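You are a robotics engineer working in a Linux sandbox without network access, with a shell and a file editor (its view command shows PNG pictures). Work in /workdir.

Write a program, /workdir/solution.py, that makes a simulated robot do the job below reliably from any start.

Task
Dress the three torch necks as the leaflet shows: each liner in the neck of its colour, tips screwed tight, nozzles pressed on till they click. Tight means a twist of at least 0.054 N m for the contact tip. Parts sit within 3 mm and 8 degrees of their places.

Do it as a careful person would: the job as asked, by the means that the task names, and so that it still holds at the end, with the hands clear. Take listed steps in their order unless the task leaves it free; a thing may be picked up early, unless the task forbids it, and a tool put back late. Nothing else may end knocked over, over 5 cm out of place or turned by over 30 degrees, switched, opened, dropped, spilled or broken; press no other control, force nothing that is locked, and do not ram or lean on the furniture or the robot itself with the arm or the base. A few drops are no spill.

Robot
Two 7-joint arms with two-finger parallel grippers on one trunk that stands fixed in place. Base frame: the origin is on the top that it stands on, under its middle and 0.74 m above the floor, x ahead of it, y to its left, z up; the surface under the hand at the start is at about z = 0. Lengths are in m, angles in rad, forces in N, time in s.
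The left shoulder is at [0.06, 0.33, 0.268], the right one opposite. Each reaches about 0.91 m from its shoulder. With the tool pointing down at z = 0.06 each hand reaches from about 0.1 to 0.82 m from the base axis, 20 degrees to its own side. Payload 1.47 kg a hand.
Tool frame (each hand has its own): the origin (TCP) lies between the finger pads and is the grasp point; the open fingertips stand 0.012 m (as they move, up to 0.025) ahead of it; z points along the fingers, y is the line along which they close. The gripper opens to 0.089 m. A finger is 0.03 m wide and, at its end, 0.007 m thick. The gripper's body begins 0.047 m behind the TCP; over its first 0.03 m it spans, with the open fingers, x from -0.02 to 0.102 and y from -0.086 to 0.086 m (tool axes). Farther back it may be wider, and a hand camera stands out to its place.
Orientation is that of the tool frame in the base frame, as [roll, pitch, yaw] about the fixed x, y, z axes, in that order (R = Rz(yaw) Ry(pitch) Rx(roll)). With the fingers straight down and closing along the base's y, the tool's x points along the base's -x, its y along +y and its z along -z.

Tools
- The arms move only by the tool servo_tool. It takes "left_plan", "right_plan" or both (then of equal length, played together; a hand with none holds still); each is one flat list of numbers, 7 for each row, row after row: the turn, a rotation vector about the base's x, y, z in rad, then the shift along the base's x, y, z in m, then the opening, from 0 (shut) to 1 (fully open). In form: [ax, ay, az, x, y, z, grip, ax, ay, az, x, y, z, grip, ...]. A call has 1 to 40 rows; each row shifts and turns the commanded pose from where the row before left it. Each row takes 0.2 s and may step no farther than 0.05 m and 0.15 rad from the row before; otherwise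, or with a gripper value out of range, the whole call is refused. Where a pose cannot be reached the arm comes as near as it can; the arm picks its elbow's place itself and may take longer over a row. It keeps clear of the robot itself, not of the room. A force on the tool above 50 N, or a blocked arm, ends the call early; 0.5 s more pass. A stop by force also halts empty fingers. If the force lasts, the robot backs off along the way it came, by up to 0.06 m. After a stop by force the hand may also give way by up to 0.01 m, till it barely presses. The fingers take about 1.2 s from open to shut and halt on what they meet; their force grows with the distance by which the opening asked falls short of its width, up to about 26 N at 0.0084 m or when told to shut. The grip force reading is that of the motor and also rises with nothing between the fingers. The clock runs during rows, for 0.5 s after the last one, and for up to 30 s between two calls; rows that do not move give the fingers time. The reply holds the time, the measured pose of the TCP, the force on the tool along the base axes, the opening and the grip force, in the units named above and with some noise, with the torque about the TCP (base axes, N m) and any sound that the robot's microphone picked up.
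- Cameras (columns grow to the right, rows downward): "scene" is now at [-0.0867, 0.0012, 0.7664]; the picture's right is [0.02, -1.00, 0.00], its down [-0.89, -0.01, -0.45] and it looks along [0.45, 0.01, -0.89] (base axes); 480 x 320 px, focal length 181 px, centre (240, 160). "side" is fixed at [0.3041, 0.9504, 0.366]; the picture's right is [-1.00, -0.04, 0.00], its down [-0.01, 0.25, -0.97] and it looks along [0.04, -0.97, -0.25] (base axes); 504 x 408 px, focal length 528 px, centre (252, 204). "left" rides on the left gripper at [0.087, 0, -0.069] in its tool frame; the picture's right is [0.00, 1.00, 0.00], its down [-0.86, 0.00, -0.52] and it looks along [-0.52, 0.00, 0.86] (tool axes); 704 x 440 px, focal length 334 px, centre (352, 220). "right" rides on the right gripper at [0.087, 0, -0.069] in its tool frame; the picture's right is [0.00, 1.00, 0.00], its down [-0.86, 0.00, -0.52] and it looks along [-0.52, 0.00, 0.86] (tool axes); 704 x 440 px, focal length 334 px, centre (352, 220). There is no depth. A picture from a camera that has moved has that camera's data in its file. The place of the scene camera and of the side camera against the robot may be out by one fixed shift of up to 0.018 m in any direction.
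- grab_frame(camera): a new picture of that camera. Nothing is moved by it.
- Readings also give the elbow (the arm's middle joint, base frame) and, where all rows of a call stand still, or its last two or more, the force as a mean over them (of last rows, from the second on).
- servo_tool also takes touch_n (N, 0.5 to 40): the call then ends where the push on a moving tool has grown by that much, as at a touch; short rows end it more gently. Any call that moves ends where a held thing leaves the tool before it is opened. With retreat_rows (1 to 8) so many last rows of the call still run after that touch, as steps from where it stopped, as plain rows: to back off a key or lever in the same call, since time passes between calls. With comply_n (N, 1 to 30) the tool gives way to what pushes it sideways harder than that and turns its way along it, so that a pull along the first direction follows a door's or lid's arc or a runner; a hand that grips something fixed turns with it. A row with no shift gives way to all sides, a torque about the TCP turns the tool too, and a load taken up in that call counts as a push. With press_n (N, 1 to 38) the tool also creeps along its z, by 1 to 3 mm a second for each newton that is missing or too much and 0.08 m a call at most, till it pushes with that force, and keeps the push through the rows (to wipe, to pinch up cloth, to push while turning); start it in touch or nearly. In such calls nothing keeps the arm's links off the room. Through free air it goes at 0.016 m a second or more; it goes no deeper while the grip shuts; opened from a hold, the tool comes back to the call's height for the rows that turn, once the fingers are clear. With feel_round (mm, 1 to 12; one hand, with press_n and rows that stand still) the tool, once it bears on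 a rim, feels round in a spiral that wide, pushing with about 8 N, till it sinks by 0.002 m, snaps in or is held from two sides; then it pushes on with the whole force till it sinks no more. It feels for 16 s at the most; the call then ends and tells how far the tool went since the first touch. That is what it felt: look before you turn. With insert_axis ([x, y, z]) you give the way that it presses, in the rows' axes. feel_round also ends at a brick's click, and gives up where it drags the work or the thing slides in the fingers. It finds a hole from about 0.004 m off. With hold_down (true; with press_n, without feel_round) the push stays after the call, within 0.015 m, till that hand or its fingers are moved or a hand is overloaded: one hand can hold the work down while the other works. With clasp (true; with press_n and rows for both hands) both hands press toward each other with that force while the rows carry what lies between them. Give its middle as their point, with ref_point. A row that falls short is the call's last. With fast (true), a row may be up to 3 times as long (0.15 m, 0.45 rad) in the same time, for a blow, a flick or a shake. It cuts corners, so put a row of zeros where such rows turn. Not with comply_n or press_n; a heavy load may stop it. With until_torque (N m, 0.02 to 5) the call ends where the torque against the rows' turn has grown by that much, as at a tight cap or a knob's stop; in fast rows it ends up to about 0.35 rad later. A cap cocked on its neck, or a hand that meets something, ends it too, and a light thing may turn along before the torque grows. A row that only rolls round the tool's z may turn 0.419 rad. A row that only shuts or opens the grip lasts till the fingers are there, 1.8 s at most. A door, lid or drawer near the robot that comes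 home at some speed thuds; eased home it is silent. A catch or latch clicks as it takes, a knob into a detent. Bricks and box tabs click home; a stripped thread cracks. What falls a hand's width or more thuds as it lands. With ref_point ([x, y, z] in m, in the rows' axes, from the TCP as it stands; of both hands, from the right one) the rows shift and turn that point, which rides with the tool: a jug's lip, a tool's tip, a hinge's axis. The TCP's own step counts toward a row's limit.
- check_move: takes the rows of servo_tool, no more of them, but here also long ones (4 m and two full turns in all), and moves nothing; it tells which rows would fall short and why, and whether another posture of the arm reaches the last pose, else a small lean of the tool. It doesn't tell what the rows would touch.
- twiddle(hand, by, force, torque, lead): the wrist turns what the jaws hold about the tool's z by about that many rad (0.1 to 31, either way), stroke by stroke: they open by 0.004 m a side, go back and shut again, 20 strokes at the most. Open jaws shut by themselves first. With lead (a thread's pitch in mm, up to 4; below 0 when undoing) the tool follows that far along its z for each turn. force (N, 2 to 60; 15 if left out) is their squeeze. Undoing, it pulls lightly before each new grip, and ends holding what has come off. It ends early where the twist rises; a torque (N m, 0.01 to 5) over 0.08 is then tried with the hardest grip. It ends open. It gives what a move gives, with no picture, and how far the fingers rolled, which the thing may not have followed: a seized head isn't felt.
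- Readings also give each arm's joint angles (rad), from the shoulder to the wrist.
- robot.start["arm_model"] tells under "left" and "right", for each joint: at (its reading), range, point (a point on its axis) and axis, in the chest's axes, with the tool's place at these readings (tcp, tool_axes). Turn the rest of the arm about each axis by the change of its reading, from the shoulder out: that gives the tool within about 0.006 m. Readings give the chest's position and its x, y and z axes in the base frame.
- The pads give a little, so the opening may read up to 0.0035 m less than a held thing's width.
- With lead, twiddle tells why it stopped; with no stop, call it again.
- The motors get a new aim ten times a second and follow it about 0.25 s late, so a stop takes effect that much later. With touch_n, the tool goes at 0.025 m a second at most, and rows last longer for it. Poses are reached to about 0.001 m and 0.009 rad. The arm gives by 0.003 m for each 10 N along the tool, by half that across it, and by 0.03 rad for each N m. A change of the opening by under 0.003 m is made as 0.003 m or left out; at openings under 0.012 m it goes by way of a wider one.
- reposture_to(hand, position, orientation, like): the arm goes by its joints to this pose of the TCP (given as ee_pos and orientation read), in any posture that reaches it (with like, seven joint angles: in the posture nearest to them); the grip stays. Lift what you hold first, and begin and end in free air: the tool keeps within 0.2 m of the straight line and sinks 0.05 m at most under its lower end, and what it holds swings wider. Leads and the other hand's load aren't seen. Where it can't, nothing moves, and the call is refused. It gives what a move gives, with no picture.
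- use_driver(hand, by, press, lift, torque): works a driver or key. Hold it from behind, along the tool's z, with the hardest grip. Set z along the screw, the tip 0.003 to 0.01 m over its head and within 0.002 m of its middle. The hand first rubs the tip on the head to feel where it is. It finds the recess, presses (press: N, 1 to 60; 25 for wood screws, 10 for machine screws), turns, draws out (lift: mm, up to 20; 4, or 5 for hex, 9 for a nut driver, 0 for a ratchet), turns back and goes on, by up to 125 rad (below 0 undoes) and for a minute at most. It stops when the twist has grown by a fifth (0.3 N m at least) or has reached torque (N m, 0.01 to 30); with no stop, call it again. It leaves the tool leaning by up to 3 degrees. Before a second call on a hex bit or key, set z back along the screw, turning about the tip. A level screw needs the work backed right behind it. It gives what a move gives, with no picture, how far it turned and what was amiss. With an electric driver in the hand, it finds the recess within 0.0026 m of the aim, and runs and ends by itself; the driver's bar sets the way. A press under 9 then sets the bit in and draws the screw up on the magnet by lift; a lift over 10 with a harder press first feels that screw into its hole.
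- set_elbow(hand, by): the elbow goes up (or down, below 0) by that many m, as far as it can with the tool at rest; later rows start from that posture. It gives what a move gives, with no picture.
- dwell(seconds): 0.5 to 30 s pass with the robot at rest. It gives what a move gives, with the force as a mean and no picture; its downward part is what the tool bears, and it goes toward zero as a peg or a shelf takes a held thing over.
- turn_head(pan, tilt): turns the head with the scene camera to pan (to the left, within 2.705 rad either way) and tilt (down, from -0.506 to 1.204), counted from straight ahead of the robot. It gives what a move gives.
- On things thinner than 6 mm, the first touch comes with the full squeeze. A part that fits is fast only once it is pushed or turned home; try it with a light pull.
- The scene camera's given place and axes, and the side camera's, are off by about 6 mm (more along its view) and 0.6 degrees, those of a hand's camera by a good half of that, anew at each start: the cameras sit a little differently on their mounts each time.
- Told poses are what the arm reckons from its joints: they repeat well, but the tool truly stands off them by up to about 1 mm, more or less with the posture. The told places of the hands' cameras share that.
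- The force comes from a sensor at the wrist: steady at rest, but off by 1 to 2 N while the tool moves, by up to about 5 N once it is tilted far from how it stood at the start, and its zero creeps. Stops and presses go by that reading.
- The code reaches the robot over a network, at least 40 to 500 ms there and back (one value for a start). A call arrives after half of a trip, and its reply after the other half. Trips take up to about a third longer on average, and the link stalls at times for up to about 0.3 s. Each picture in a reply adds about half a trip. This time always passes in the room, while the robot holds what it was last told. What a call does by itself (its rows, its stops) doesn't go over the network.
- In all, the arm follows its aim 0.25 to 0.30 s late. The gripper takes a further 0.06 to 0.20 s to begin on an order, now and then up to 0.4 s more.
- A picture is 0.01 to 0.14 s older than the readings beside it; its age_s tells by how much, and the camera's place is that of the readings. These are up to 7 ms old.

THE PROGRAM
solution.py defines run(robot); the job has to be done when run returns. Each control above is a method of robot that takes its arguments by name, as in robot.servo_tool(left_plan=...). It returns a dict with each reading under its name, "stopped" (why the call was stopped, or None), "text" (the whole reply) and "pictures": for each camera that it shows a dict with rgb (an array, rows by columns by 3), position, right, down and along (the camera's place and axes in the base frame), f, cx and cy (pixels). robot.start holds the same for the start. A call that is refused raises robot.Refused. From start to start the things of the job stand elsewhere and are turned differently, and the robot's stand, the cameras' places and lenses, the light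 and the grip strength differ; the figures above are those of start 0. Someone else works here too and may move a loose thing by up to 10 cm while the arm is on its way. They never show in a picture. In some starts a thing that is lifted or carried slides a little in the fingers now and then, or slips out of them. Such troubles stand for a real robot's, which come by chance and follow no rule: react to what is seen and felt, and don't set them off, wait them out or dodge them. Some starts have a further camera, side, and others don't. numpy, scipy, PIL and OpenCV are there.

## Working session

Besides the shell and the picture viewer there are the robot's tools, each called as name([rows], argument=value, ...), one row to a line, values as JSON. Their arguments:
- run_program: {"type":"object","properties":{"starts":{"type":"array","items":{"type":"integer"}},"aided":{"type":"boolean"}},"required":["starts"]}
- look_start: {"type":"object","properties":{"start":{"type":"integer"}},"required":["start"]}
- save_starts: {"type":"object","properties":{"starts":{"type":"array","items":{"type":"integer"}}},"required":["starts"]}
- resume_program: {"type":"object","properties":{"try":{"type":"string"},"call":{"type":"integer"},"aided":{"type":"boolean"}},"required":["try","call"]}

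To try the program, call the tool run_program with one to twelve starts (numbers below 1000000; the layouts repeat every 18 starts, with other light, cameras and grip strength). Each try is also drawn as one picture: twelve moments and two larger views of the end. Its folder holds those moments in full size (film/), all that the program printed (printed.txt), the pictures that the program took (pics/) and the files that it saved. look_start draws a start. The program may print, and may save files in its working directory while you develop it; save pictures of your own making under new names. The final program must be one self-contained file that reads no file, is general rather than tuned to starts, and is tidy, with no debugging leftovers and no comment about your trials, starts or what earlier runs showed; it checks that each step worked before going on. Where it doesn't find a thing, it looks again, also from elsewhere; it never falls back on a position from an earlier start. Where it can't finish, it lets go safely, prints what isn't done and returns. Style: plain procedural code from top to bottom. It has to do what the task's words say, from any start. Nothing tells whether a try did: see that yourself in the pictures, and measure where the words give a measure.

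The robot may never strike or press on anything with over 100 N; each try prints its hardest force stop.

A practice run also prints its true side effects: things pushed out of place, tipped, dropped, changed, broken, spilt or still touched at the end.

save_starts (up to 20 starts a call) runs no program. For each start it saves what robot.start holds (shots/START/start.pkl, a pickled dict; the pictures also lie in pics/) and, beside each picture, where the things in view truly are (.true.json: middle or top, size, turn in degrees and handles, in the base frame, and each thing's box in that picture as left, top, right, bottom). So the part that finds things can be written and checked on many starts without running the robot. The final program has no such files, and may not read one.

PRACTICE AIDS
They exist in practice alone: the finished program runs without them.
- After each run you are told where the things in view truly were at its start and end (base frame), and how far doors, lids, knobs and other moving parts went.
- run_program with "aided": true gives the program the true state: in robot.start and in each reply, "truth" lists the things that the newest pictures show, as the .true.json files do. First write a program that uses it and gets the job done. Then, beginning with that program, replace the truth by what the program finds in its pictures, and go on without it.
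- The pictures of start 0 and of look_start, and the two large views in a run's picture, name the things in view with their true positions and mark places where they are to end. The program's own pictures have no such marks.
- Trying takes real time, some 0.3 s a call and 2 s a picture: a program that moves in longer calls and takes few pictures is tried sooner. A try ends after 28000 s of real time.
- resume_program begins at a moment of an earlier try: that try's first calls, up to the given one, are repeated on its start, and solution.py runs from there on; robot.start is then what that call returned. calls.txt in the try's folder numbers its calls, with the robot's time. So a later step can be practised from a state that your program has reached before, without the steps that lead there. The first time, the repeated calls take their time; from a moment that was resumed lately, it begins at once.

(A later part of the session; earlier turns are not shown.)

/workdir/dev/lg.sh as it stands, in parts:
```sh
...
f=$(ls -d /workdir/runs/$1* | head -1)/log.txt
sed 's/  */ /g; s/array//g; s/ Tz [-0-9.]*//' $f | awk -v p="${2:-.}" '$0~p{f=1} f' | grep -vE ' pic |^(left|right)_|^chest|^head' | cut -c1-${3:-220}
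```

```bash
cd /workdir; for f in runs/037_*/log.txt; do echo "== $f"; grep -E '@@|shove|CRASH|leant' $f | sed 's/  */ /g; s/array//g; s/| truth//; s/ z \[.*//' | awk '/@@ drop/{printf "%s", substr($0,9); next} /shove/{printf " SHOVE%s", ($NF=="None"?"-none":""); next} /recovered/{print " ok",$(NF-3),$(NF-1); next} {print " " $0}' | grep -E 'SHOVE|FAILED|CRASH|leant|ok [0-9]* [3-9]|ok [0-9][0-9][0-9]'; done; grep -h '@@' runs/037_*/log.txt | awk '{print $2}' | sort | uniq -c
```

```text
== runs/037_start0/log.txt
yellow liner rear rel [50. 52. 52.]  d=[17.5 48. 2. ] tilt 90 yaw -6.0 SHOVE SHOVE SHOVE SHOVE @@ FAILED yellow liner chaos limit
ring bar rel [20. 50. 49.]  d=[-2.2 0.2 40. ] tilt 0 yaw -160.0 SHOVE ok 82 2
tip end rel [ 3. 144. 17.]  d=[-10.9 0.5 6. ] tilt 91 yaw -94.0 ok 51 3
== runs/037_start1/log.txt
yellow liner block rel [ 85. 223. 33.]  d=[ 7.9 -20. 2. ] tilt 90 yaw -164.0 ok 87 3
tip bar rel [29. 48. 54.]  d=[-0.6 -9.4 40. ] tilt 91 yaw -118.0 SHOVE ok 68 2
== runs/037_start2/log.txt
blue liner bar rel [30. 39. 50.]  d=[-5.8 2.5 36. ] tilt 90 yaw -122.0 SHOVE ok 202 3
nozzle bar rel [13. 37. 78.]  d=[ 8. 0.7 47. ] tilt 89 yaw -67.0 @@ FAILED nozzle chaos search limit
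== runs/037_start3/log.txt
diffuser bar rel [ 15. -51. 46.]  d=[ 0.8 -1.5 41. ] tilt 0 yaw 100.0 @@ FAILED diffuser chaos search limit
== runs/037_start4/log.txt
red liner bar rel [ 16. -35. 53.]  d=[ 4.6 6.7 36. ] tilt 90 yaw -73.0 SHOVE SHOVE SHOVE @@ FAILED red liner chaos search limit
ring bar rel [ 33. -45. 52.]  d=[-1.5 -2.3 40. ] tilt 0 yaw -161.0 SHOVE ok 82 2
diffuser bar rel [ 26. -40. 45.]  d=[-0.9 0.8 41. ] tilt 0 yaw 24.0 @@ FAILED diffuser chaos search limit
tip leaflet rel [175. -25. 18.]  d=[ 7.4 -18.8 6. ] tilt 91 yaw -14.0 SHOVE SHOVE SHOVE SHOVE @@ FAILED tip chaos limit
== runs/037_start5/log.txt
yellow liner bar rel [ 17. -55. 56.]  d=[ 4.1 8.5 36. ] tilt 90 yaw -140.0 SHOVE SHOVE ok 109 3
yellow liner end rel [ -4. -141. 17.]  d=[-5.4 2.5 2. ] tilt 90 yaw -89.0 SHOVE SHOVE SHOVE @@ FAILED yellow liner chaos limit
 @@ FAILED diffuser no diffuser is to be found
== runs/037_start6/log.txt
blue liner rear rel [49. 43. 55.]  d=[ 8.8 14.4 10. ] tilt 90 yaw 22.0 SHOVE @@ FAILED blue liner chaos search limit
== runs/037_start7/log.txt
blue liner behind rel [67. 19. 29.]  d=[11.3 -1.9 2. ] tilt 90 yaw -3.0 ok 58 3
ring bar rel [ 24. -40. 52.]  d=[-1.7 -0.6 40. ] tilt 0 yaw 61.0 SHOVE SHOVE ok 95 3
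tip rear rel [54. 17. 38.]  ok 68 3
      9 FAILED
     70 drop
     62 recovered
```

```bash
cd /workdir && sh(){ echo "== $1"; grep -A400 -F "$2" runs/$1/log.txt | awk '/FAILED/{exit} {print}' | sed 's/  */ /g; s/array//g; s/ Tz [-0-9.]*//' | awk '/shove/{k=14} /shove|!!!|free fit|sift/{print; next} k>0&&/servo/&&/touch_n.: [45]/{print} {k--}' | cut -c1-175 | head -${3:-22}; }; sh 037_start0 'drop yellow liner rear'; sh 037_start5 'drop yellow liner end'; sh 037_start4 'drop tip leaflet'
```

```text
== 037_start0
!!! dropped; trying again
!!! the yellow liner lay where no grasp fits; trying again
 free fit 0.86 [406.6 150.4 4.1] [0.11 0.99 0.03] | truth d=[ 0.4 -0.4 -2.1] tilt 90 yaw -6.0 z [-0.001, 0.006]
 shove yellow liner [406.2 150.2 2.5] ('right', ([ 0., 29., 0.]), ([-0.48, -0.14, -0.87]))
 70 servo r 166.8 [424.1 116. 31.2] F [-0.4, 0.6, 0.3] w 0.0 {'touch_n': 4} e [-0.1 -1. 0.4] [-0. 2. 3.] 
 71 servo r 169.6 [423.9 145.3 31. ] F [-0.3, 0.3, 0.4] w 0.0 {'touch_n': 5} e [-0.3 -0.7 0.2] [-0. 2. 3.] 
!!! the yellow liner lay where no grasp fits; trying again
!!! the yellow liner lay where no grasp fits; trying again
 free fit 0.85 [406.6 150.1 3.6] [-0.1 -0.99 0.01] | truth d=[ 0.4 -0.1 -1.6] tilt 90 yaw -6.0 z [-0.001, 0.006]
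 shove yellow liner [406.2 150.1 2.5] ('right', ([ 6., 44., 0.]), ([-0.45, 0.06, -0.89]))
 102 servo r 259.7 [420.9 112.2 30.9] F [-0.4, 0.4, 0.8] w 0.0 {'touch_n': 4} e [-0.9 0.5 -0.1] [ 2. 3. -3.] 
 103 servo r 263.5 [427.5 155.7 31.3] F [-0.3, 0.5, 0.5] w 0.0 {'touch_n': 5} e [-0. 0.4 0.3] [ 2. 1. -3.] 
!!! the yellow liner lay where no grasp fits; trying again
!!! the yellow liner lay where no grasp fits; trying again
 free fit 0.85 [406.4 150.3 3.1] [0.11 0.99 0.01] | truth d=[ 0.6 -0.3 -1.1] tilt 90 yaw -6.0 z [-0.001, 0.006]
 shove yellow liner [406.3 150.4 2.5] ('left', ([ 11., -43., 0.]), ([-0.51, 0.03, -0.86]))
 128 servo l 348.5 [422.7 187.6 32.5] F [-0.4, -0.4, -1.0] w 0.0 {'touch_n': 4} e [ 0.2 -0.3 0.4] [-1. 3. 4.] 
 129 servo l 352.2 [434.8 145.7 32.6] F [-0.5, -0.5, -1.0] w 0.0 {'touch_n': 5} e [0.9 0.3 0.5] [-0. 1. 4.] 
!!! the yellow liner lay where no grasp fits; trying again
!!! the yellow liner lay where no grasp fits; trying again
 free fit 0.84 [406.3 150.8 2.9] [-0.11 -0.99 0. ] | truth d=[ 0.7 -0.8 -0.9] tilt 90 yaw -6.0 z [-0.001, 0.006]
 shove yellow liner [406.4 150.5 2.5] ('left', ([ 0., 44., 0.]), ([-0.49, 0.32, -0.81]))
== 037_start5
!!! dropped; trying again
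!!! the fingers missed the yellow liner; trying again
 free fit 0.85 [ 335.5 -188.9 2.2] [-1. -0.09 0.02] | truth d=[-0.5 -1.1 -0.2] tilt 90 yaw -85.0 z [-0.001, 0.006]
 shove yellow liner [ 335.3 -189.1 2.5] ('right', ([-64., 0., 0.]), ([-0.31, 0.62, -0.71]))
 214 servo r 543.9 [ 380.9 -217.1 31.8] F [0.8, -1.3, 1.1] w 0.0 {'touch_n': 4} e [ 0.3 0.5 -0.2] [ 0. -3. -2.] 
 215 servo r 549.1 [ 317. -217. 31.8] F [0.7, -1.1, 0.9] w 0.0 {'touch_n': 5} e [ 0.4 0.6 -0.2] [ 0. -4. -2.] 
!!! the yellow liner lay where no grasp fits; trying again
!!! the fingers missed the yellow liner; trying again
 free fit 0.85 [ 335.8 -188.9 2.2] [-0.99 -0.1 0.02] | truth d=[ 0.2 -0.1 -0.2] tilt 90 yaw -85.0 z [-0.001, 0.006]
 shove yellow liner [ 335.6 -189. 2.5] ('right', ([-64., 0., 0.]), ([ 0.04, 0.72, -0.69]))
 258 servo r 657.3 [ 371.3 -213. 30.7] F [0.2, -1.1, 1.0] w 0.0 {'touch_n': 4} e [ 0.4 -0.5 0.1] [ 0. 2. -1.] 
 259 servo r 662.5 [ 308. -213.4 30.7] F [0.4, -0.7, 0.7] w 0.0 {'touch_n': 5} e [ 1.1 -0.9 0.1] [ 0. 2. -2.] 
!!! the yellow liner lay where no grasp fits; trying again
!!! no grasp suits the yellow liner; trying again
!!! the yellow liner lay where no grasp fits; trying again
 free fit 0.87 [ 335.5 -188.9 2.4] [-1. -0.09 0.01] | truth d=[ 0.5 -0.1 -0.4] tilt 90 yaw -85.0 z [-0.001, 0.006]
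 shove yellow liner [ 335.5 -188.9 2.5] ('right', ([ 87., -36., 0.]), ([-0.19, 0.55, -0.81]))
 303 servo r 785.4 [ 301.9 -201.9 32.6] F [0.0, -1.0, 1.0] w 0.0 {'touch_n': 4} e [-0.3 0.1 0.8] [-2. -2. 2.] 
 304 servo r 792.5 [ 387.7 -237.1 32.3] F [-0.2, -0.6, 0.7] w 0.0 {'touch_n': 5} e [-1.3 0.9 0.5] [-2. -2. 2.] 
!!! the yellow liner lay where no grasp fits; trying again
!!! no grasp suits the yellow liner; trying again
!!! the yellow liner lay where no grasp fits; trying again
== 037_start4
!!! dropped; trying again
!!! the tip lay where no grasp fits; trying again
 free fit 0.63 [421.9 -44.3 8.5] [0.22 0.97 0.05] | truth d=[ 1.1 0.3 -2.5] tilt 91 yaw -14.0 z [-0.003, 0.016]
 shove tip [422.5 -44.2 6.6] ('left', ([ -8., -63., 0.]), ([ 0.53, 0.18, -0.83]))
 706 servo l 1787.0 [402.7 -16.7 36.4] F [-0.2, 0.1, 0.4] w 0.0 {'touch_n': 4} e [-0.5 -0.4 0.1] [-1. 1. 1.] 
 707 servo l 1792.3 [393.7 -81.1 36.1] F [-0.1, 0.4, 0.1] w 0.0 {'touch_n': 5} e [-1.2 -1.4 -0.2] [-1. 2. 1.] 
!!! the tip lay where no grasp fits; trying again
!!! the tip lay where no grasp fits; trying again
 free fit 0.61 [421.8 -44.6 8.6] [0.23 0.97 0.04] | truth d=[ 1.2 0.6 -2.6] tilt 91 yaw -14.0 z [-0.003, 0.016]
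 shove tip [422.8 -44.4 6.6] ('left', ([ -4., -29., 0.]), ([ 0.22, 0.08, -0.97]))
 745 servo l 1908.0 [404.9 -14.1 32.8] F [-0.1, 0.1, 0.3] w 0.0 {'touch_n': 4} e [-0.3 -0.1 -0.5] [-2. 4. 2.] 
 746 servo l 1910.9 [400.5 -42.6 33.4] F [-0.6, 0.7, 1.3] w 0.0 {'touch_n': 5} e [-0.9 0.1 0.1] [-2. 3. 2.] 
!!! the tip lay where no grasp fits; trying again
!!! the tip lay where no grasp fits; trying again
 free fit 0.66 [422. -44.8 6.9] [0.23 0.97 0.02] | truth d=[ 1. -0.2 -0.9] tilt 91 yaw -14.0 z [-0.003, 0.016]
 shove tip [421.9 -44.8 6.6] ('right', ([-8., 63., 0.]), ([ 0.41, -0.33, -0.85]))
 795 servo r 2052.9 [400.6 -70.6 36. ] F [-0.5, -0.1, -1.8] w 0.0 {'touch_n': 4} e [ 0.8 -0.7 0.3] [-2. -2. -0.] 
 796 servo r 2058.2 [391.6 -6.2 35.9] F [-0.6, -0.3, -1.8] w 0.0 {'touch_n': 5} e [0.1 0.3 0.2] [-2. -1. -0.] 
!!! the tip lay where no grasp fits; trying again
!!! the tip lay where no grasp fits; trying again
 free fit 0.67 [422.2 -44.8 7.1] [0.25 0.97 0.01] | truth d=[ 0.8 -0.2 -1.1] tilt 91 yaw -14.0 z [-0.003, 0.016]
 shove tip [422.2 -45. 6.6] ('left', ([-24., -91., 0.]), ([ 0.32, 0.19, -0.93]))
```

```bash
cd /workdir && sh(){ echo "== $1"; grep -A900 -F "$2" runs/$1/log.txt | awk '/FAILED/{exit} {print}' | sed 's/  */ /g; s/array//g; s/ Tz [-0-9.]*//' | awk '/shove/{k=14} /shove|!!!|free fit|sift/{print; next} k>0&&/servo/&&/touch_n.: [45]/{print} {k--}' | cut -c1-175 | head -${3:-22}; }; sh 037_start4 'drop red liner bar' 18; sh 037_start6 'drop blue liner rear' 14; sh 037_start3 'drop diffuser bar' 8; sh 037_start4 'drop diffuser bar' 8; sh 037_start2 'drop nozzle bar' 8; grep -E '@@|!!!|=====' runs/037_start5/log.txt | grep -A12 '===== diffuser' | cut -c1-150
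```

```text
== 037_start4
!!! dropped; trying again
 sift 0.55 [260.2 -29.7 36.5] [0.96 0.29 0. ] | truth d=[ 0.8 0.7 -0.5] tilt 90 yaw -73.0 z [0.033, 0.04]
 free fit 0.89 [261.1 -29.9 38. ] [-0.95 -0.3 0.02] | truth d=[-0.1 0.9 -2. ] tilt 90 yaw -73.0 z [0.033, 0.04]
 shove red liner [261. -29.5 36.5] ('right', ([-63., -8., 0.]), ([-0.51, -0.05, -0.86]))
 88 servo r 219.7 [309.6 -37. 60.6] F [0.2, -0.2, -0.3] w 0.0 {'touch_n': 4} e [-0.6 0.4 -0.3] [1. 1. 2.] 
 89 servo r 225.0 [246.2 -45.7 60.9] F [0.2, -0.2, -0.4] w 0.0 {'touch_n': 5} e [-0.5 0. -0. ] [1. 1. 2.] 
!!! the red liner lay where no grasp fits; trying again
 sift 0.65 [254.8 -18.8 36.5] [0.94 0.35 0. ] | truth d=[ 0.2 -0.2 -0.5] tilt 90 yaw -69.0 z [0.033, 0.04]
 free fit 0.90 [255. -18.6 35.9] [0.94 0.35 0.01] | truth d=[-0. -0.4 0.1] tilt 90 yaw -69.0 z [0.033, 0.04]
 shove red liner [255.2 -18.5 36.5] ('left', ([-44., -6., 0.]), ([-0.33, -0.01, -0.95]))
 139 servo l 382.4 [300.7 -28.3 61.6] F [0.2, 0.1, 0.0] w 0.0 {'touch_n': 4} e [ 0.1 0.9 -0.5] [ 4. 1. -3.] 
 140 servo l 386.3 [257.8 -34.4 62.7] F [0.4, 0.2, 0.5] w 0.0 {'touch_n': 5} e [0.9 0.5 0.6] [ 3. -1. -3.] 
!!! the red liner lay where no grasp fits; trying again
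 free fit 0.33 [230.7 -26.6 28. ] [-0.12 0.99 0.11] | truth d=[24.3 8.6 8. ] tilt 90 yaw -71.0 z [0.033, 0.04]
 sift 0.65 [254.7 -18.3 36.5] [0.95 0.32 0. ] | truth d=[ 0.3 0.3 -0.5] tilt 90 yaw -71.0 z [0.033, 0.04]
 free fit 0.93 [254.2 -17.8 35.3] [-0.94 -0.33 0.02] | truth d=[ 0.8 -0.2 0.7] tilt 90 yaw -71.0 z [0.033, 0.04]
 shove red liner [254.2 -17.8 36.5] ('right', ([-64., 0., 0.]), ([-0.56, 0.1 , -0.82]))
 225 servo r 617.3 [302.5 -34.9 61.2] F [0.2, -0.9, -1.3] w 0.0 {'touch_n': 4} e [-0.2 -0.3 -0.3] [-4. -1. 2.] 
== 037_start6
!!! dropped; trying again
 free fit 0.46 [352.4 -49.8 11.5] [ 0.33 -0.88 0.34] | truth d=[-5.4 7.8 -1.5] tilt 90 yaw 22.0 z [0.007, 0.014]
!!! the blue liner isn't as it was seen before; trying again
 free fit 0.42 [360.1 -53.6 29. ] [ 0.36 -0.56 0.74] | truth d=[-13.1 11.6 -19. ] tilt 90 yaw 22.0 z [0.007, 0.014]
!!! the blue liner isn't as it was seen before; trying again
!!! the blue liner isn't as it was seen before; trying again
 free fit 0.48 [364.5 -32.4 37.5] [0.33 0.68 0.66] | truth d=[-17.5 -9.6 -27.5] tilt 90 yaw 22.0 z [0.007, 0.014]
!!! the fingers missed the blue liner; trying again
!!! the blue liner isn't as it was seen before; trying again
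 free fit 0.46 [354.5 -51. 16.7] [0.18 0.76 0.63] | truth d=[-7.5 9. -6.7] tilt 90 yaw 22.0 z [0.007, 0.014]
!!! the blue liner isn't as it was seen before; trying again
!!! no grasp suits the blue liner; trying again
 shove blue liner [355.6 -60. 2.5] ('right', ([ 8., 63., 0.]), ([-0.55, -0.24, -0.8 ]))
 219 servo r 442.9 [369. -90.3 32. ] F [0.1, 0.2, 0.3] w 0.0 {'touch_n': 4} e [-0.1 -0.2 -0.2] [-1. 0. -1.] 
== 037_start3
!!! dropped; trying again
 sift 0.28 [379.7 48. 44. ] [-1. 0.02 0. ] | truth d=[ -24.7 -149. -3. ] tilt 0 yaw 100.0 z [0.034, 0.048]
 free fit 0.31 [ 82. -160.7 24.8] [-0.53 -0.19 0.82] | truth d=[273. 59.7 16.2] tilt 0 yaw 100.0 z [0.034, 0.048]
 sift 0.15 [392.7 205.7 32. ] [0.94 0.34 0. ] | truth d=[-220.7 99.3 -25. ] tilt 0 yaw 117.0 z [0.0, 0.014]
 free fit 0.50 [ 441.4 -251.3 20.9] [-0.45 -0.81 0.39] | truth d=[-86.4 150.3 20.1] tilt 0 yaw 100.0 z [0.034, 0.048]
== 037_start4
!!! dropped; trying again
 free fit 0.22 [373.2 350.5 44.5] [ 0.43 -0.47 0.77] | truth d=[ -44.2 -285.5 -37.5] tilt 0 yaw 32.0 z [0.0, 0.014]
 sift 0.21 [238. -14. 44.] [-0.14 0.99 0. ] | truth d=[ 27. -25. -3.] tilt 0 yaw 24.0 z [0.034, 0.048]
 free fit 0.32 [ 387.9 -382.1 20.9] [0.3 0.65 0.7 ] | truth d=[-122.9 343.1 20.1] tilt 0 yaw 24.0 z [0.034, 0.048]
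 free fit 0.43 [ 230.8 -326.3 18.9] [ 0.27 -0.82 0.51] | truth d=[ 34.2 287.3 22.1] tilt 0 yaw 24.0 z [0.034, 0.048]
 sift 0.17 [295.2 254.6 32. ] [-1. 0.04 0. ] | truth d=[ 33.8 -189.6 -25. ] tilt 0 yaw 32.0 z [0.0, 0.014]
== 037_start2
!!! dropped; trying again
 free fit 0.31 [ 78.2 177.3 37. ] [ 0.02 -0.01 1. ] | truth d=[ 183.8 -141.3 10. ] tilt 89 yaw -67.0 z [0.028, 0.066]
 free fit 0.04 [361. 235.2 31.6] [ 0.22 -0.56 0.8 ] | truth d=[ -99. -199.2 15.4] tilt 89 yaw -67.0 z [0.028, 0.066]
 sift 0.21 [282.1 66.4 46.8] [0.08 1. 0. ] | truth d=[-20.1 -30.4 0.2] tilt 89 yaw -67.0 z [0.028, 0.066]
 free fit 0.15 [239.1 173.4 36.2] [0.01 0.15 0.99] | truth d=[ 22.9 -137.4 10.8] tilt 89 yaw -67.0 z [0.028, 0.066]
 free fit 0.04 [377.5 241.6 46.9] [0.45 0.52 0.73] | truth d=[-115.5 -205.6 0.1] tilt 89 yaw -67.0 z [0.028, 0.066]
 free fit 0.05 [ 94.9 217. 32. ] [ 0.3 -0.56 0.78] | truth d=[ 167.1 -181. 15. ] tilt 89 yaw -67.0 z [0.028, 0.066]
 free fit 0.12 [373.9 208.9 35.7] [-0.06 -0.02 1. ] | truth d=[-111.9 -172.9 11.3] tilt 89 yaw -67.0 z [0.028, 0.066]
===== diffuser red after call 432 cpu 291 wall 1165
@@ drop diffuser end rel [ 13. 147.  15.] | truth d=[ 0.3 -1.7  7. ] tilt 0 yaw -87.0 z [0.0, 0.014]
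!!! dropped; trying again
@@ recovered diffuser 19 calls 1 troubles
!!! the left arm fell short; trying again
!!! the diffuser isn't to be seen on the red neck
!!! the diffuser isn't to be seen on the red neck
!!! the diffuser isn't as it was seen before; trying again
@@ FAILED diffuser no diffuser is to be found
===== tip red after call 1379 cpu 773 wall 2697
@@ drop tip front rel [-30.  60.  19.] | truth d=[-6.1 -5.8  6. ] tilt 91 yaw 170.0 z [-0.003, 0.016]
!!! dropped; trying again
@@ recovered tip 25 calls 1 troubles
```

```bash
cd /workdir && wc -l src/*.py && cat src/70_grasps.py
```

```text
   152 src/10_geometry.py
   138 src/20_arms.py
    98 src/30_shapes.py
   156 src/40_vision.py
    61 src/45_colours.py
   127 src/50_room.py
   202 src/55_parts.py
   354 src/60_motion.py
   158 src/70_grasps.py
   246 src/75_looking.py
   265 src/80_handling.py
   235 src/85_necks.py
   123 src/90_job.py
  2315 total


# ---------------------------------------------------------------- choosing a grasp

APPROACH = 0.055
# What a grasp is good for, how far off square it is, and the least that it costs.
GRASP_ORDER = [("fit", 0, 0), ("pass", 0, 1), ("shift", 0, 5.5),
               ("shift", 0.25, 12), ("shift", -0.25, 12), ("shift", 0.5, 16), ("shift", -0.5, 16)]


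def tool_at(R, point, across, bite, width):
    """The tool's pose that has the point on its pads, `across` from their middle and `bite` behind their end."""
    return pose(R, point - R @ [across, 0, finger_end(width) - bite])


def ends(kind, T):
    """The poses that count as this one: parts that look alike from both ends may be taken either way up."""
    return [T] if kind in ("tip", "nozzle") else [T, flipped(kind, T)]


def end_grasps(kind, T):
    """Grasps by the top, in which the part can go onto a neck."""
    width = 2 * np.interp(BARE[kind] + 2 * MM, *profile(kind).T)
    leans, rolls = np.radians([0, 12, -12, 24, -24, 35, -35]), np.radians(np.arange(0, 360, 10))
    for U, lean, roll in product(ends(kind, T), leans, rolls):
        if lean == 0 or kind not in ("tip", "nozzle"):
            R = U[:3, :3] @ turn(roll * Z) @ turn(lean * Y) @ DOWN
            across = -np.clip(0.025 * lean, -0.009, 0.009)
            height = BARE[kind] - 1.5 * MM * bool(lean) + (0.016 - abs(across)) * abs(np.sin(lean))
            yield tool_at(R, apply(U, height * Z), across, 0, width), 4 * abs(lean), U, width


def side_grasps(kind, T):
    """Grasps across the foot, which leave the top free for the other hand."""
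    r, rolls, pitches = radius(kind), np.radians([0, 8, -8, 16, -16, 24, -24]), np.radians([0, 8, -8])
    for U, side, roll, pitch in product(ends(kind, T), (1, -1), rolls, pitches):
        if side < 0 and pitch < 0.1 * (kind == "nozzle"):
            continue
        axis = U[:3, 2]
        R = turn(roll * axis) @ frame(unit(axis * axis[2] - Z), -side * axis) @ turn(pitch * Y)
        for bite in np.array([r - 1.7 * MM, r - 3.2 * MM, r - 5 * MM, r - 7.5 * MM]).clip(1.3 * MM):
            edge = apply(U, (min(BARE[kind], 0.5 * length(kind)) - 3 * MM - 0.025 * max(0, -side * pitch)) * Z)
            if bite >= 0.35 * r:
                cost = 3 * abs(roll) + 6 * abs(pitch) + 2 * (1 - bite / r) + 0.8 * (side < 0)
                yield tool_at(R, edge, -side * 0.016, bite, 2 * r), cost, U, 2 * r


def any_grasps(kind, T, skew):
    """Grasps across the part or over its ends, good only for carrying it elsewhere; `skew` turns them off square."""
    axis, r, tipped = T[:3, 2], radius(kind), kind in ("ring", "diffuser") and abs(T[2, 2]) < 0.7
    if abs(axis[2]) > 0.95:
        holds = [(closing, 0.55, 2 * r) for closing in heading(np.arange(0, np.pi, 0.26))]
    else:
        shares = (0.5, 0.3, 0.7, 0.15, 0.85, 0.06, 0.94) if length(kind) > 0.03 else (0.5,)
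        holds = [(unit(np.cross(axis, Z)), share, 2 * r) for share in shares]
        holds += [(axis, 0.5, length(kind))] * bool(abs(axis[2]) < 0.5)
    leans, rolls = np.radians([0, 9, 18, 27, 36, 46, 57]), np.radians([0, 12, -12])
    for (closing, share, width), side, lean, roll in product(holds, (1, -1), [*leans, *-leans[1:]], rolls):
        down = unit(closing * closing[2] - Z)
        R = turn(skew * Z) @ frame(down, side * np.cross(closing, down)) @ turn(roll * X) @ turn(lean * Y)
        rights_it = abs(R[:, 2] @ axis) > 0.55 and abs(R[:, 1] @ axis) < 0.3
        cost = (1.5 * abs(lean) + 5 * abs(roll) + 16 * (share - 0.5) ** 2
                + 0.5 * (closing is axis) + 3 * (tipped and not rights_it))
        point = apply(T, share * length(kind) * Z)
        for across, bite in product((0, 0.011, -0.011), (r - 1.4 * MM, 0.6 * r, 0.35 * r)):
            yield tool_at(R, point, across, bite, width), cost + 2 * (1 - bite / r), T, width


def grasp_options(kind, T, use, skew):
    """The grasps for one use, as (tool pose, cost, the part's pose, its width between the pads)."""
    if use == "shift":
        return [option for option in any_grasps(kind, T, skew) if option[0][2, 2] < -0.5]
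    if use == "pass" and (kind in ("ring", "diffuser") or abs(T[2, 2]) > 0.9):
        return []
    return [option for option in (end_grasps if use == "fit" else side_grasps)(kind, T) if option[0][2, 2] < -0.6]


def plan_grasp(job, part, near=None):
    """The best grasp of a part, or None; grasps close to `near`, a hand and its tool's pose, are favoured."""
    boxes, best = room_boxes(job, part=part), {"cost": np.inf}
    for use, skew, least in GRASP_ORDER:
        options = grasp_options(part["kind"], part["pose"], use, skew) if least < best["cost"] else []
        for hand, slack, width in product(HANDS, (0.014, 0.008, 0.005), sorted({option[3] for option in options})):
            targets, costs, poses, _ = map(np.array, zip(*(option for option in options if option[3] == width)))
            costs += least + (slack < 0.01) + 4 * (slack < 0.006)
            costs += ramp(norm(part["pose"][:3, 3] - job["arms"][hand]["foot"]), 0.3, 0.8)
            if near is not None:
                turned = norm(targets[:, :3, :3] - near[1][:3, :3]).max(1)
                costs += np.minimum(1.5, 3 * turned + 1.5 * (hand != near[0]))
            if costs.min() < best["cost"]:
                span = min(OPEN, width + slack + 0.05 * abs(skew))
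                body = arm_body(job, other(hand), job["park"][other(hand)])
                carried, ways = gripper_boxes(span) + finger_boxes(width), -APPROACH * targets[:, :3, 2]
                postures, rated = rate_poses(job, hand, targets, costs, ways, carried, boxes, body)
                k = rated.argmin()
                if rated[k] < best["cost"]:
                    best = {"use": use, "hand": hand, "tool": targets[k], "joints": postures[k], "cost": rated[k],
                            "width": width, "opening": span, "pose": poses[k]}
    return best if np.isfinite(best["cost"]) else None


def free_slides(job, part):
    """The shifts along its support by which a part would get to where there is more room, and their costs."""
    kind, T, boxes = part["kind"], shifted(part["pose"], 3 * MM * Z), room_boxes(job, part=part)
    slides = np.vstack([size * heading(np.arange(0, 2 * np.pi, np.pi / 24)) for size in (0.025, 0.04, 0.06, 0.09)])
    path = np.array([shifted(T, share * slide) for slide in slides for share in np.linspace(0, 1, 8)])
    gaps = box_gaps(path, [part_box(kind, np.eye(4))], boxes).reshape(len(slides), -1)
    room = point_gaps((middle(kind, T) + slides) * [1, 1, 0], boxes).min(1)
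    costs = 12 * ramp(room, 0.05, -0.03) + 20 * norm(slides)
    free = gaps.min(1) > min(0, gaps[0, 0]) - 2 * MM
    return slides[free], costs[free]


def shove_options(job, part, count=40000):
    """Random ways for the shut fingers to push a part along: the tool's first poses, its ways, and their costs."""
    kind, T, random = part["kind"], part["pose"], job["random"]
    slides, costs = free_slides(job, part)
    picks, leans, offsets = random.integers(len(slides), size=count), random.random(count), random.uniform(-1, 1, count)
    along, aside = unit(slides[picks]), np.cross(Z, unit(slides[picks]))
    yaws = np.arctan2(along[:, 1], along[:, 0]) + random.integers(4, size=count) * np.pi / 2
    axes = turn(leans[:, None] * heading(2 * np.pi * random.random(count))) @ turn(np.outer(yaws, Z)) @ DOWN
    corners = grid([-0.016, 0.016], [-0.007, 0.007], [0]).reshape(-1, 3) @ axes.transpose(0, 2, 1)
    ahead, wide, low = ((corners * way[..., None, :]).sum(-1).max(1) for way in (along, aside, -Z))
    lengthwise = np.abs(along @ T[:3, 2])
    behind = lengthwise * length(kind) / 2 + np.sqrt(1 - lengthwise ** 2) * radius(kind) + 4 * MM
    depth = min(radius(kind), length(kind) / 2) * random.uniform(0, 0.7, count)
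    tools = np.tile(np.eye(4), (count, 1, 1))
    tools[:, :3, :3] = axes
    tools[:, :3, 3] = (middle(kind, T) - (ahead + behind)[:, None] * along + np.outer(low - depth, Z)
                       + (offsets * (wide + 0.3 * radius(kind)))[:, None] * aside - finger_end(0) * axes[:, :, 2])
    return tools, slides[picks] + 4 * MM * along, costs[picks] + 2 * leans + 2 * offsets ** 2


def plan_shove(job, part):
    """The best push, if it can be one that leaves the part within reach: hand, posture, first pose, way; or None."""
    boxes, carried, plans = room_boxes(job, part=part), gripper_boxes(0), []
    tools, ways, costs = shove_options(job, part)
    for share in (0, 1, 0.5, 0.25, 0.75, 0.12, 0.37, 0.62, 0.87):
        frames = tools.copy()
        frames[:, :3, 3] += share * ways
        clear = (box_gaps(frames, carried, boxes) > 1.5 * MM) & (post_gaps(job, frames) > 3 * MM)
        tools, ways, costs = tools[clear], ways[clear], costs[clear]
    for _ in range(5):
        best = (np.inf,)
        for hand in HANDS:
            around = (carried, boxes, arm_body(job, other(hand), job["park"][other(hand)]))
            rated = rate_poses(job, hand, tools, costs, ways, *around)[1]
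            postures, rated = rate_poses(job, hand, tools, rated, -APPROACH * tools[:, :3, 2], *around)
            best = min([best] + [(cost, hand, *plan) for cost, *plan in zip(rated, postures, tools, ways)],
                       key=lambda plan: plan[0])
        if best[0] == np.inf:
            break
        plans.append(best[1:])
        moved = dict(part, pose=nearest_rest(part["kind"], shifted(part["pose"], best[-1])))
        if plan_grasp(job | {"parts": []}, moved):
            return plans[-1]
        costs = np.where(norm(ways - best[-1]) < 0.018, np.inf, costs)
    return plans[0] if plans else None
```

```bash
cd /workdir && cat src/80_handling.py
```

```text
# ---------------------------------------------------------------- taking parts up, passing them over, putting them down

def back_from(T, distance):
    return shifted(T, -distance * T[:3, 2])


def grip(job, hand, kind, T, use, width):
    """Shut the fingers on a part that lies at T and should be this wide; whether they hold it."""
    least = (0.45 if use == "shift" else 0.7) * width - 0.5 * MM
    most = max(width + 3.5 * MM, opening(job, hand) - 0.013)
    set_grip(job, hand, 0)
    felt = opening(job, hand)
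    if not least < felt < most:
        return False
    U = inverse(tool_pose(job, hand)) @ T
    axis, centre = U[:3, 2], middle(kind, U)
    axis = unit(axis * ([1, 0, 1] if abs(axis[1]) < 0.7 else [0, 1, 0]))
    U = pose(swing(U[:3, 2], axis) @ U[:3, :3], centre * [1, 0, 1] - axis * length(kind) / 2)
    job["held"][hand] = {"kind": kind, "pose": U, "width": felt, "use": use, "troubles": 0}
    return True


def let_go(job, hand, slack=0.012):
    job["held"][hand] = None
    set_grip(job, hand, opening(job, hand) + slack)


def shove(job, part):
    """Push a part that no grasp fits to where there is more room."""
    plan = plan_shove(job, part)
    if plan:
        hand, joints, target, way = plan
        park(job, other(hand))
        set_grip(job, hand, 0)
        travel(job, hand, joints, back_from(target, APPROACH))
        if move(job, hand, target, 0.005, touch_n=4) or norm(tool_pose(job, hand)[:3, 3] - target[:3, 3]) < 2 * MM:
            forget(job, part)
            note_loss(job, part["kind"], middle(part["kind"], part["pose"]) + way)
            move_by(job, hand, way, 0.003, touch_n=5)
            move(job, hand, shifted(target, 1 * MM * Z), 0.008, touch_n=8)
        move(job, hand, back_from(target, APPROACH), 0.008, touch_n=8)


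def choose_grasp(job, kind):
    """The part of this kind that is the easiest to take, or else one that lies in its way; and the grasp."""
    search(job, kind)
    if not believed(job, kind):
        raise Hopeless(f"no {kind} is to be found")
    plans = [(part, plan_grasp(job, part)) for part in believed(job, kind)]
    part, grasp = min(plans, key=lambda plan: plan[1]["cost"] + 8 * (1 - plan[0]["fit"]) if plan[1] else np.inf)
    if grasp:
        return part, grasp
    if plan_grasp(job | {"parts": []}, part):
        for neighbour in sorted(job["parts"], key=lambda entry: norm(entry["pose"][:3, 3] - part["pose"][:3, 3]))[1:4]:
            grasp = neighbour["fit"] > SURE and plan_grasp(job, neighbour)
            if grasp:
                return neighbour, grasp
    part["fit"] = SURE
    if part.get("examined"):
        shove(job, part)
    raise Trouble(f"the {kind} lay where no grasp fits")


def hover_over(job, part, grasp):
    """Bring a hand before the part and look again, till the grasp suits what is seen; that grasp."""
    for _ in range(4):
        hand, kind = grasp["hand"], part["kind"]
        park(job, other(hand))
        set_grip(job, hand, grasp["opening"])
        travel(job, hand, grasp["joints"], back_from(grasp["tool"], APPROACH))
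        update_parts(job, look(job, hand))
        if part["seen"] < (0.25 if part.get("examined") else 0.4):
            part["fit"] = min(part["fit"], SURE)
            raise Trouble(f"the {kind} isn't as it was seen before")
        again = plan_grasp(job, part, near=(hand, grasp["tool"]))
        if again is None:
            break
        if (again["hand"] == hand and np.abs(again["joints"] - grasp["joints"]).max() < 0.35
                and norm(again["tool"][:3, 3] - grasp["tool"][:3, 3]) < 0.015):
            return again
        grasp = again
    raise Trouble(f"no grasp suits the {part['kind']}")


def pick(job, wanted):
    """Take up a part of this kind, or one that has to be put aside first."""
    part, grasp = choose_grasp(job, wanted)
    grasp = hover_over(job, part, grasp)
    kind, hand, target = part["kind"], grasp["hand"], grasp["tool"]
    set_grip(job, hand, grasp["opening"])
    move(job, hand, back_from(target, APPROACH - 0.01))
    if not can_move(job, hand, target):
        raise Trouble(f"the {hand} arm can't reach the {kind}")
    part["fit"] = SURE
    if not move(job, hand, target, 0.005, touch_n=5) and norm(tool_pose(job, hand)[:3, 3] - target[:3, 3]) > 2 * MM:
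        raise Trouble(f"the fingers met something on their way to the {kind}")
    settle(job, hand, np.zeros(3), target[:3, 3])
    if "liner" in kind and abs(part["pose"][2, 2]) < 0.05 and not move_by(job, hand, -4 * MM * Z, 0.0006, touch_n=2):
        move_by(job, hand, (finger_end(grasp["width"]) - finger_end(grasp["opening"]) + 0.8 * MM) * Z)
    if not grip(job, hand, kind, grasp["pose"], grasp["use"] if kind == wanted else "shift", grasp["width"]):
        set_grip(job, hand, grasp["opening"])
        raise Trouble(f"the fingers missed the {kind}")
    forget(job, part)
    if "liner" in kind and abs(part["pose"][2, 2]) > 0.95:
        move_by(job, hand, 0.024 * Z, 0.008)
    move(job, hand, back_from(job["aim"][hand], APPROACH), 0.015)


def gauge(job, hand, views):
    """Find from both hands' views how a part truly sits in the fingers; the fit."""
    held = job["held"][hand]
    kind, expected = held["kind"], held["pose"]
    tool = views[HANDS.index(hand)]["camera"] @ inverse(job["mounts"][hand])
    centre = middle(kind, expected)
    slide = np.array([3 * MM, 3 * MM, 0.035 if radius(kind) > 8 * MM else 0.1])

    def place(x, swell=0):
        T = tool @ pose(turn([x[4], x[2], x[5]]), centre + [x[0], x[3], x[1]]) @ shifted(expected, -centre)
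        return T @ np.diag([1 + swell, 1 + swell, 1, 1])

    def score(xs):
        rows = np.hstack([apply(tool, centre + np.outer(xs[:, 0], X) + np.outer(xs[:, 1], Z)),
                          turn(np.outer(xs[:, 2], Y)) @ expected[:3, 2] @ tool[:3, :3].T])
        return joint_fit(views, kind, rows, False) - 0.05 * np.sqrt(norm(xs / slide))

    tries = np.random.default_rng(0).normal(size=(2400, 3)) * slide * np.linspace(0, 3, 2400)[:, None]
    first, fit = climb(score, tries, slide / 4, 4, 100)
    first = np.pad(first, (0, 5))
    items = [(view, solid_edges(kind), lambda x, k=k: place(first + x, x[6 + k])) for k, view in enumerate(views)]
    x, _ = fit_edges(items, [*slide / 4, 0.3 * MM, 0.008, 0.008, 0.03, 0.03], (2.5, 2, 1.5, 1.5))
    held["pose"] = inverse(tool) @ place(first + x)
    return fit


def taking_pose(kind, T, giver, side):
    """The other hand's grasp of the part's top, with its fingers at right angles to the giver's."""
    width = 2 * np.interp(BARE[kind] + 2 * MM, *profile(kind).T)
    return tool_at(frame(-T[:3, 2], side * giver[:3, 1]), apply(T, BARE[kind] * Z), 0, 0, width), width


def clear_spots(job):
    """Places on the table before the robot, and how far each is from everything that is or may be there."""
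    spots = grid(np.arange(0.15, 0.4, 0.03), np.arange(-0.33, 0.34, 0.03), [0.0]).reshape(-1, 3)
    boxes = room_boxes(job, loose=False) + [part_box(part["kind"], part["pose"]) for part in job["parts"]]
    boxes += [part_box(kind, pose(p=place)) for kind, place in job["lost"][:3]]
    return spots, point_gaps(spots, boxes).min(1)


def plan_passing(job, giver):
    """Where the giver shows the part, and from which side the other hand takes it."""
    held, taker = job["held"][giver], other(giver)
    kind, toward = held["kind"], np.sign(job["arms"][taker]["foot"][1])
    spots, room = clear_spots(job)
    central = (np.abs(spots[:, 1]) < 0.16) & (spots[:, 0] > 0.2)
    shows, costs = [], []
    for spot, gap in zip(spots[central][::2], room[central][::2]):
        for height, rise, swerve in product((0.1, 0.15, 0.21), (0.8, 0.55), (0, 0.4, -0.4)):
            axis = np.cos(rise) * heading(toward * np.pi / 2 + swerve) + np.sin(rise) * Z
            tool = frame(axis, -Z) @ frame(held["pose"][:3, 2], Z).T
            shows.append(pose(tool, spot + height * Z - tool @ middle(kind, held["pose"])))
            costs.append(8 * height + ramp(gap, 0.07, 0) + abs(swerve) + abs(rise - 0.8) + 3 * abs(spot[1]))
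    shows, boxes, carried = np.array(shows), room_boxes(job), hand_boxes(job, giver, held["width"] + 0.016)
    postures, costs = rate_poses(job, giver, shows, costs, -0.05 * shows[:, :3, 2], carried, boxes,
                                 arm_body(job, taker, job["park"][taker]), clear=0.012)
    plans = []
    for k in [k for k in np.argsort(costs)[:60] if np.isfinite(costs[k])]:
        joints = solve_joints(job["arms"][giver], shows[k][None], postures[k][None], 6)[0][0]
        takes, widths = zip(*(taking_pose(kind, shows[k] @ held["pose"], shows[k], side) for side in (1, -1)))
        takes = np.array([back_from(T, 0.02) for T in takes])
        body = (placed(shows[k], gripper_boxes(held["width"]))[4:], *arm_body(job, giver, joints)[1:])
        far, rated = rate_poses(job, taker, takes, [0, 0], -0.04 * takes[:, :3, 2], gripper_boxes(widths[0] + 0.016),
                                boxes, body, clear=0.012)
        if np.isfinite(rated.min()):
            plans.append((costs[k] + rated.min(), k, joints, (1, -1)[rated.argmin()], far[rated.argmin()]))
        if len(plans) == 6:
            break
    for _, k, joints, side, far in sorted(plans, key=lambda plan: plan[:2])[:3]:
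        route = free_way(job, giver, joints)
        if route:
            return shows[k], route, side, far
    raise Trouble(f"no room to pass the {kind} over")


def pass_over(job, giver):
    """Let the other hand take the part by its top."""
    held, taker = job["held"][giver], other(giver)
    kind = held["kind"]
    park(job, taker)
    show, route, side, far = plan_passing(job, giver)
    follow_route(job, giver, route, show)
    target, width = taking_pose(kind, show @ held["pose"], show, side)
    set_grip(job, taker, width + 0.016)
    travel(job, taker, far, back_from(target, 0.06))
    gauge(job, giver, [look(job, hand) for hand in HANDS])
    T = tool_pose(job, giver) @ held["pose"]
    target, _ = taking_pose(kind, T, tool_pose(job, giver), side)
    fingers = placed(tool_pose(job, giver), gripper_boxes(held["width"]))
    depths = np.array([back_from(target, k * MM) for k in np.arange(0, 7, 0.5)])
    gaps = box_gaps(depths, gripper_boxes(width + 0.016) + finger_boxes(width), fingers)
    if gaps.max() < 1.5 * MM:
        held["use"] = "shift"
        raise Trouble(f"too little of the {kind} is bare")
    target = depths[(gaps >= 1.5 * MM).argmax()]
    move(job, taker, back_from(target, 0.035))
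    if not move(job, taker, target, 0.004, touch_n=4):
        if norm(tool_pose(job, taker)[:3, 3] - target[:3, 3]) > 4 * MM:
            raise Trouble(f"the fingers met something on their way to the {kind}")
        move(job, taker, back_from(job["aim"][taker], 1 * MM))
    if not grip(job, taker, kind, T, "fit", width):
        set_grip(job, taker, width + 0.016)
        raise Trouble(f"the fingers missed the {kind}")
    let_go(job, giver, 0.016)
    move(job, giver, back_from(job["aim"][giver], 0.05))


def put_down(job, hand):
    """Put the held part on a clear place where it is easy to take up again; rings and diffusers on an end."""
    held = job["held"][hand]
    kind, carried = held["kind"], gripper_boxes(held["width"] + 0.012) + finger_boxes(held["width"])
    spots, room = clear_spots(job)
    merit = 4 * ramp(room, 0.08, 0.02) + 12 * np.abs(norm(spots - job["arms"][hand]["foot"]) - 0.3)
    targets, costs = [], []
    for lean in np.radians(np.arange(-54, 55, 6)):
        R = turn(lean * Y) @ DOWN
        rise = min(1.0, abs(R[2] @ held["pose"][:3, 2]))
        height = rise * length(kind) / 2 + np.sqrt(1 - rise ** 2) * radius(kind)
        T = pose(R, height * Z - R @ middle(kind, held["pose"]))
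        drop = max(0.0, 1 * MM - box_gaps(T[None], carried, [TABLE])[0])
        if kind in ("ring", "diffuser"):
            cost = 150 * (height + drop - length(kind) / 2) + 5 * (rise < 0.72)
        else:
            cost = 150 * (height + drop - radius(kind))
        for k, yaw in product(np.argsort(merit)[:10], np.arange(0, 6.2, 0.39)):
            targets.append(pose(turn(yaw * Z), spots[k] + drop * Z) @ T)
            costs.append(merit[k] + cost + abs(lean) + 0.5 * abs(targets[-1][0, :3] @ held["pose"][:3, 2]))
    park(job, other(hand))
    postures, costs = rate_poses(job, hand, np.array(targets), costs, APPROACH * Z, carried, room_boxes(job),
                                 arm_body(job, other(hand)))
    target = targets[go_to_best(job, hand, np.array([shifted(T, APPROACH * Z) for T in targets]), postures, costs)]
    move(job, hand, shifted(target, 0.012 * Z), 0.01)
    move(job, hand, shifted(target, -3 * MM * Z), 0.002, touch_n=3)
    T = nearest_rest(kind, tool_pose(job, hand) @ held["pose"])
    let_go(job, hand)
    move_by(job, hand, APPROACH * Z)
    note_loss(job, kind, middle(kind, T))
    suspect(job, 0, kind, T)
    update_parts(job, look(job, hand))


def make_safe(job):
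    """After a trouble: open what holds nothing, and draw each low hand back from whatever it is near."""
    for hand in sorted(HANDS, key=lambda hand: bool(job["held"][hand])):
        with suppress(Trouble):
            if not job["held"][hand] and job["grip"][hand] == 0:
                set_grip(job, hand, opening(job, hand) + 0.012)
            T, carried = tool_pose(job, hand), hand_boxes(job, hand)
            boxes = room_boxes(job) + arm_body(job, other(hand))[0] + [TABLE]
            ways = [np.array([shifted(T, k * way) for k in (0, 0.01, 0.025, 0.04)]) for way in (Z, -T[:3, 2])]
            gaps = [box_gaps(way, carried, boxes) for way in ways]
            k = np.argmax([gap.sum() for gap in gaps])
            if gaps[k][0] < 0.012 or (T[2, 3] < 0.2 and gaps[k].min() > 0.01):
                job["aim"][hand] = T
                move(job, hand, ways[k][-1], 0.005, touch_n=15)
```

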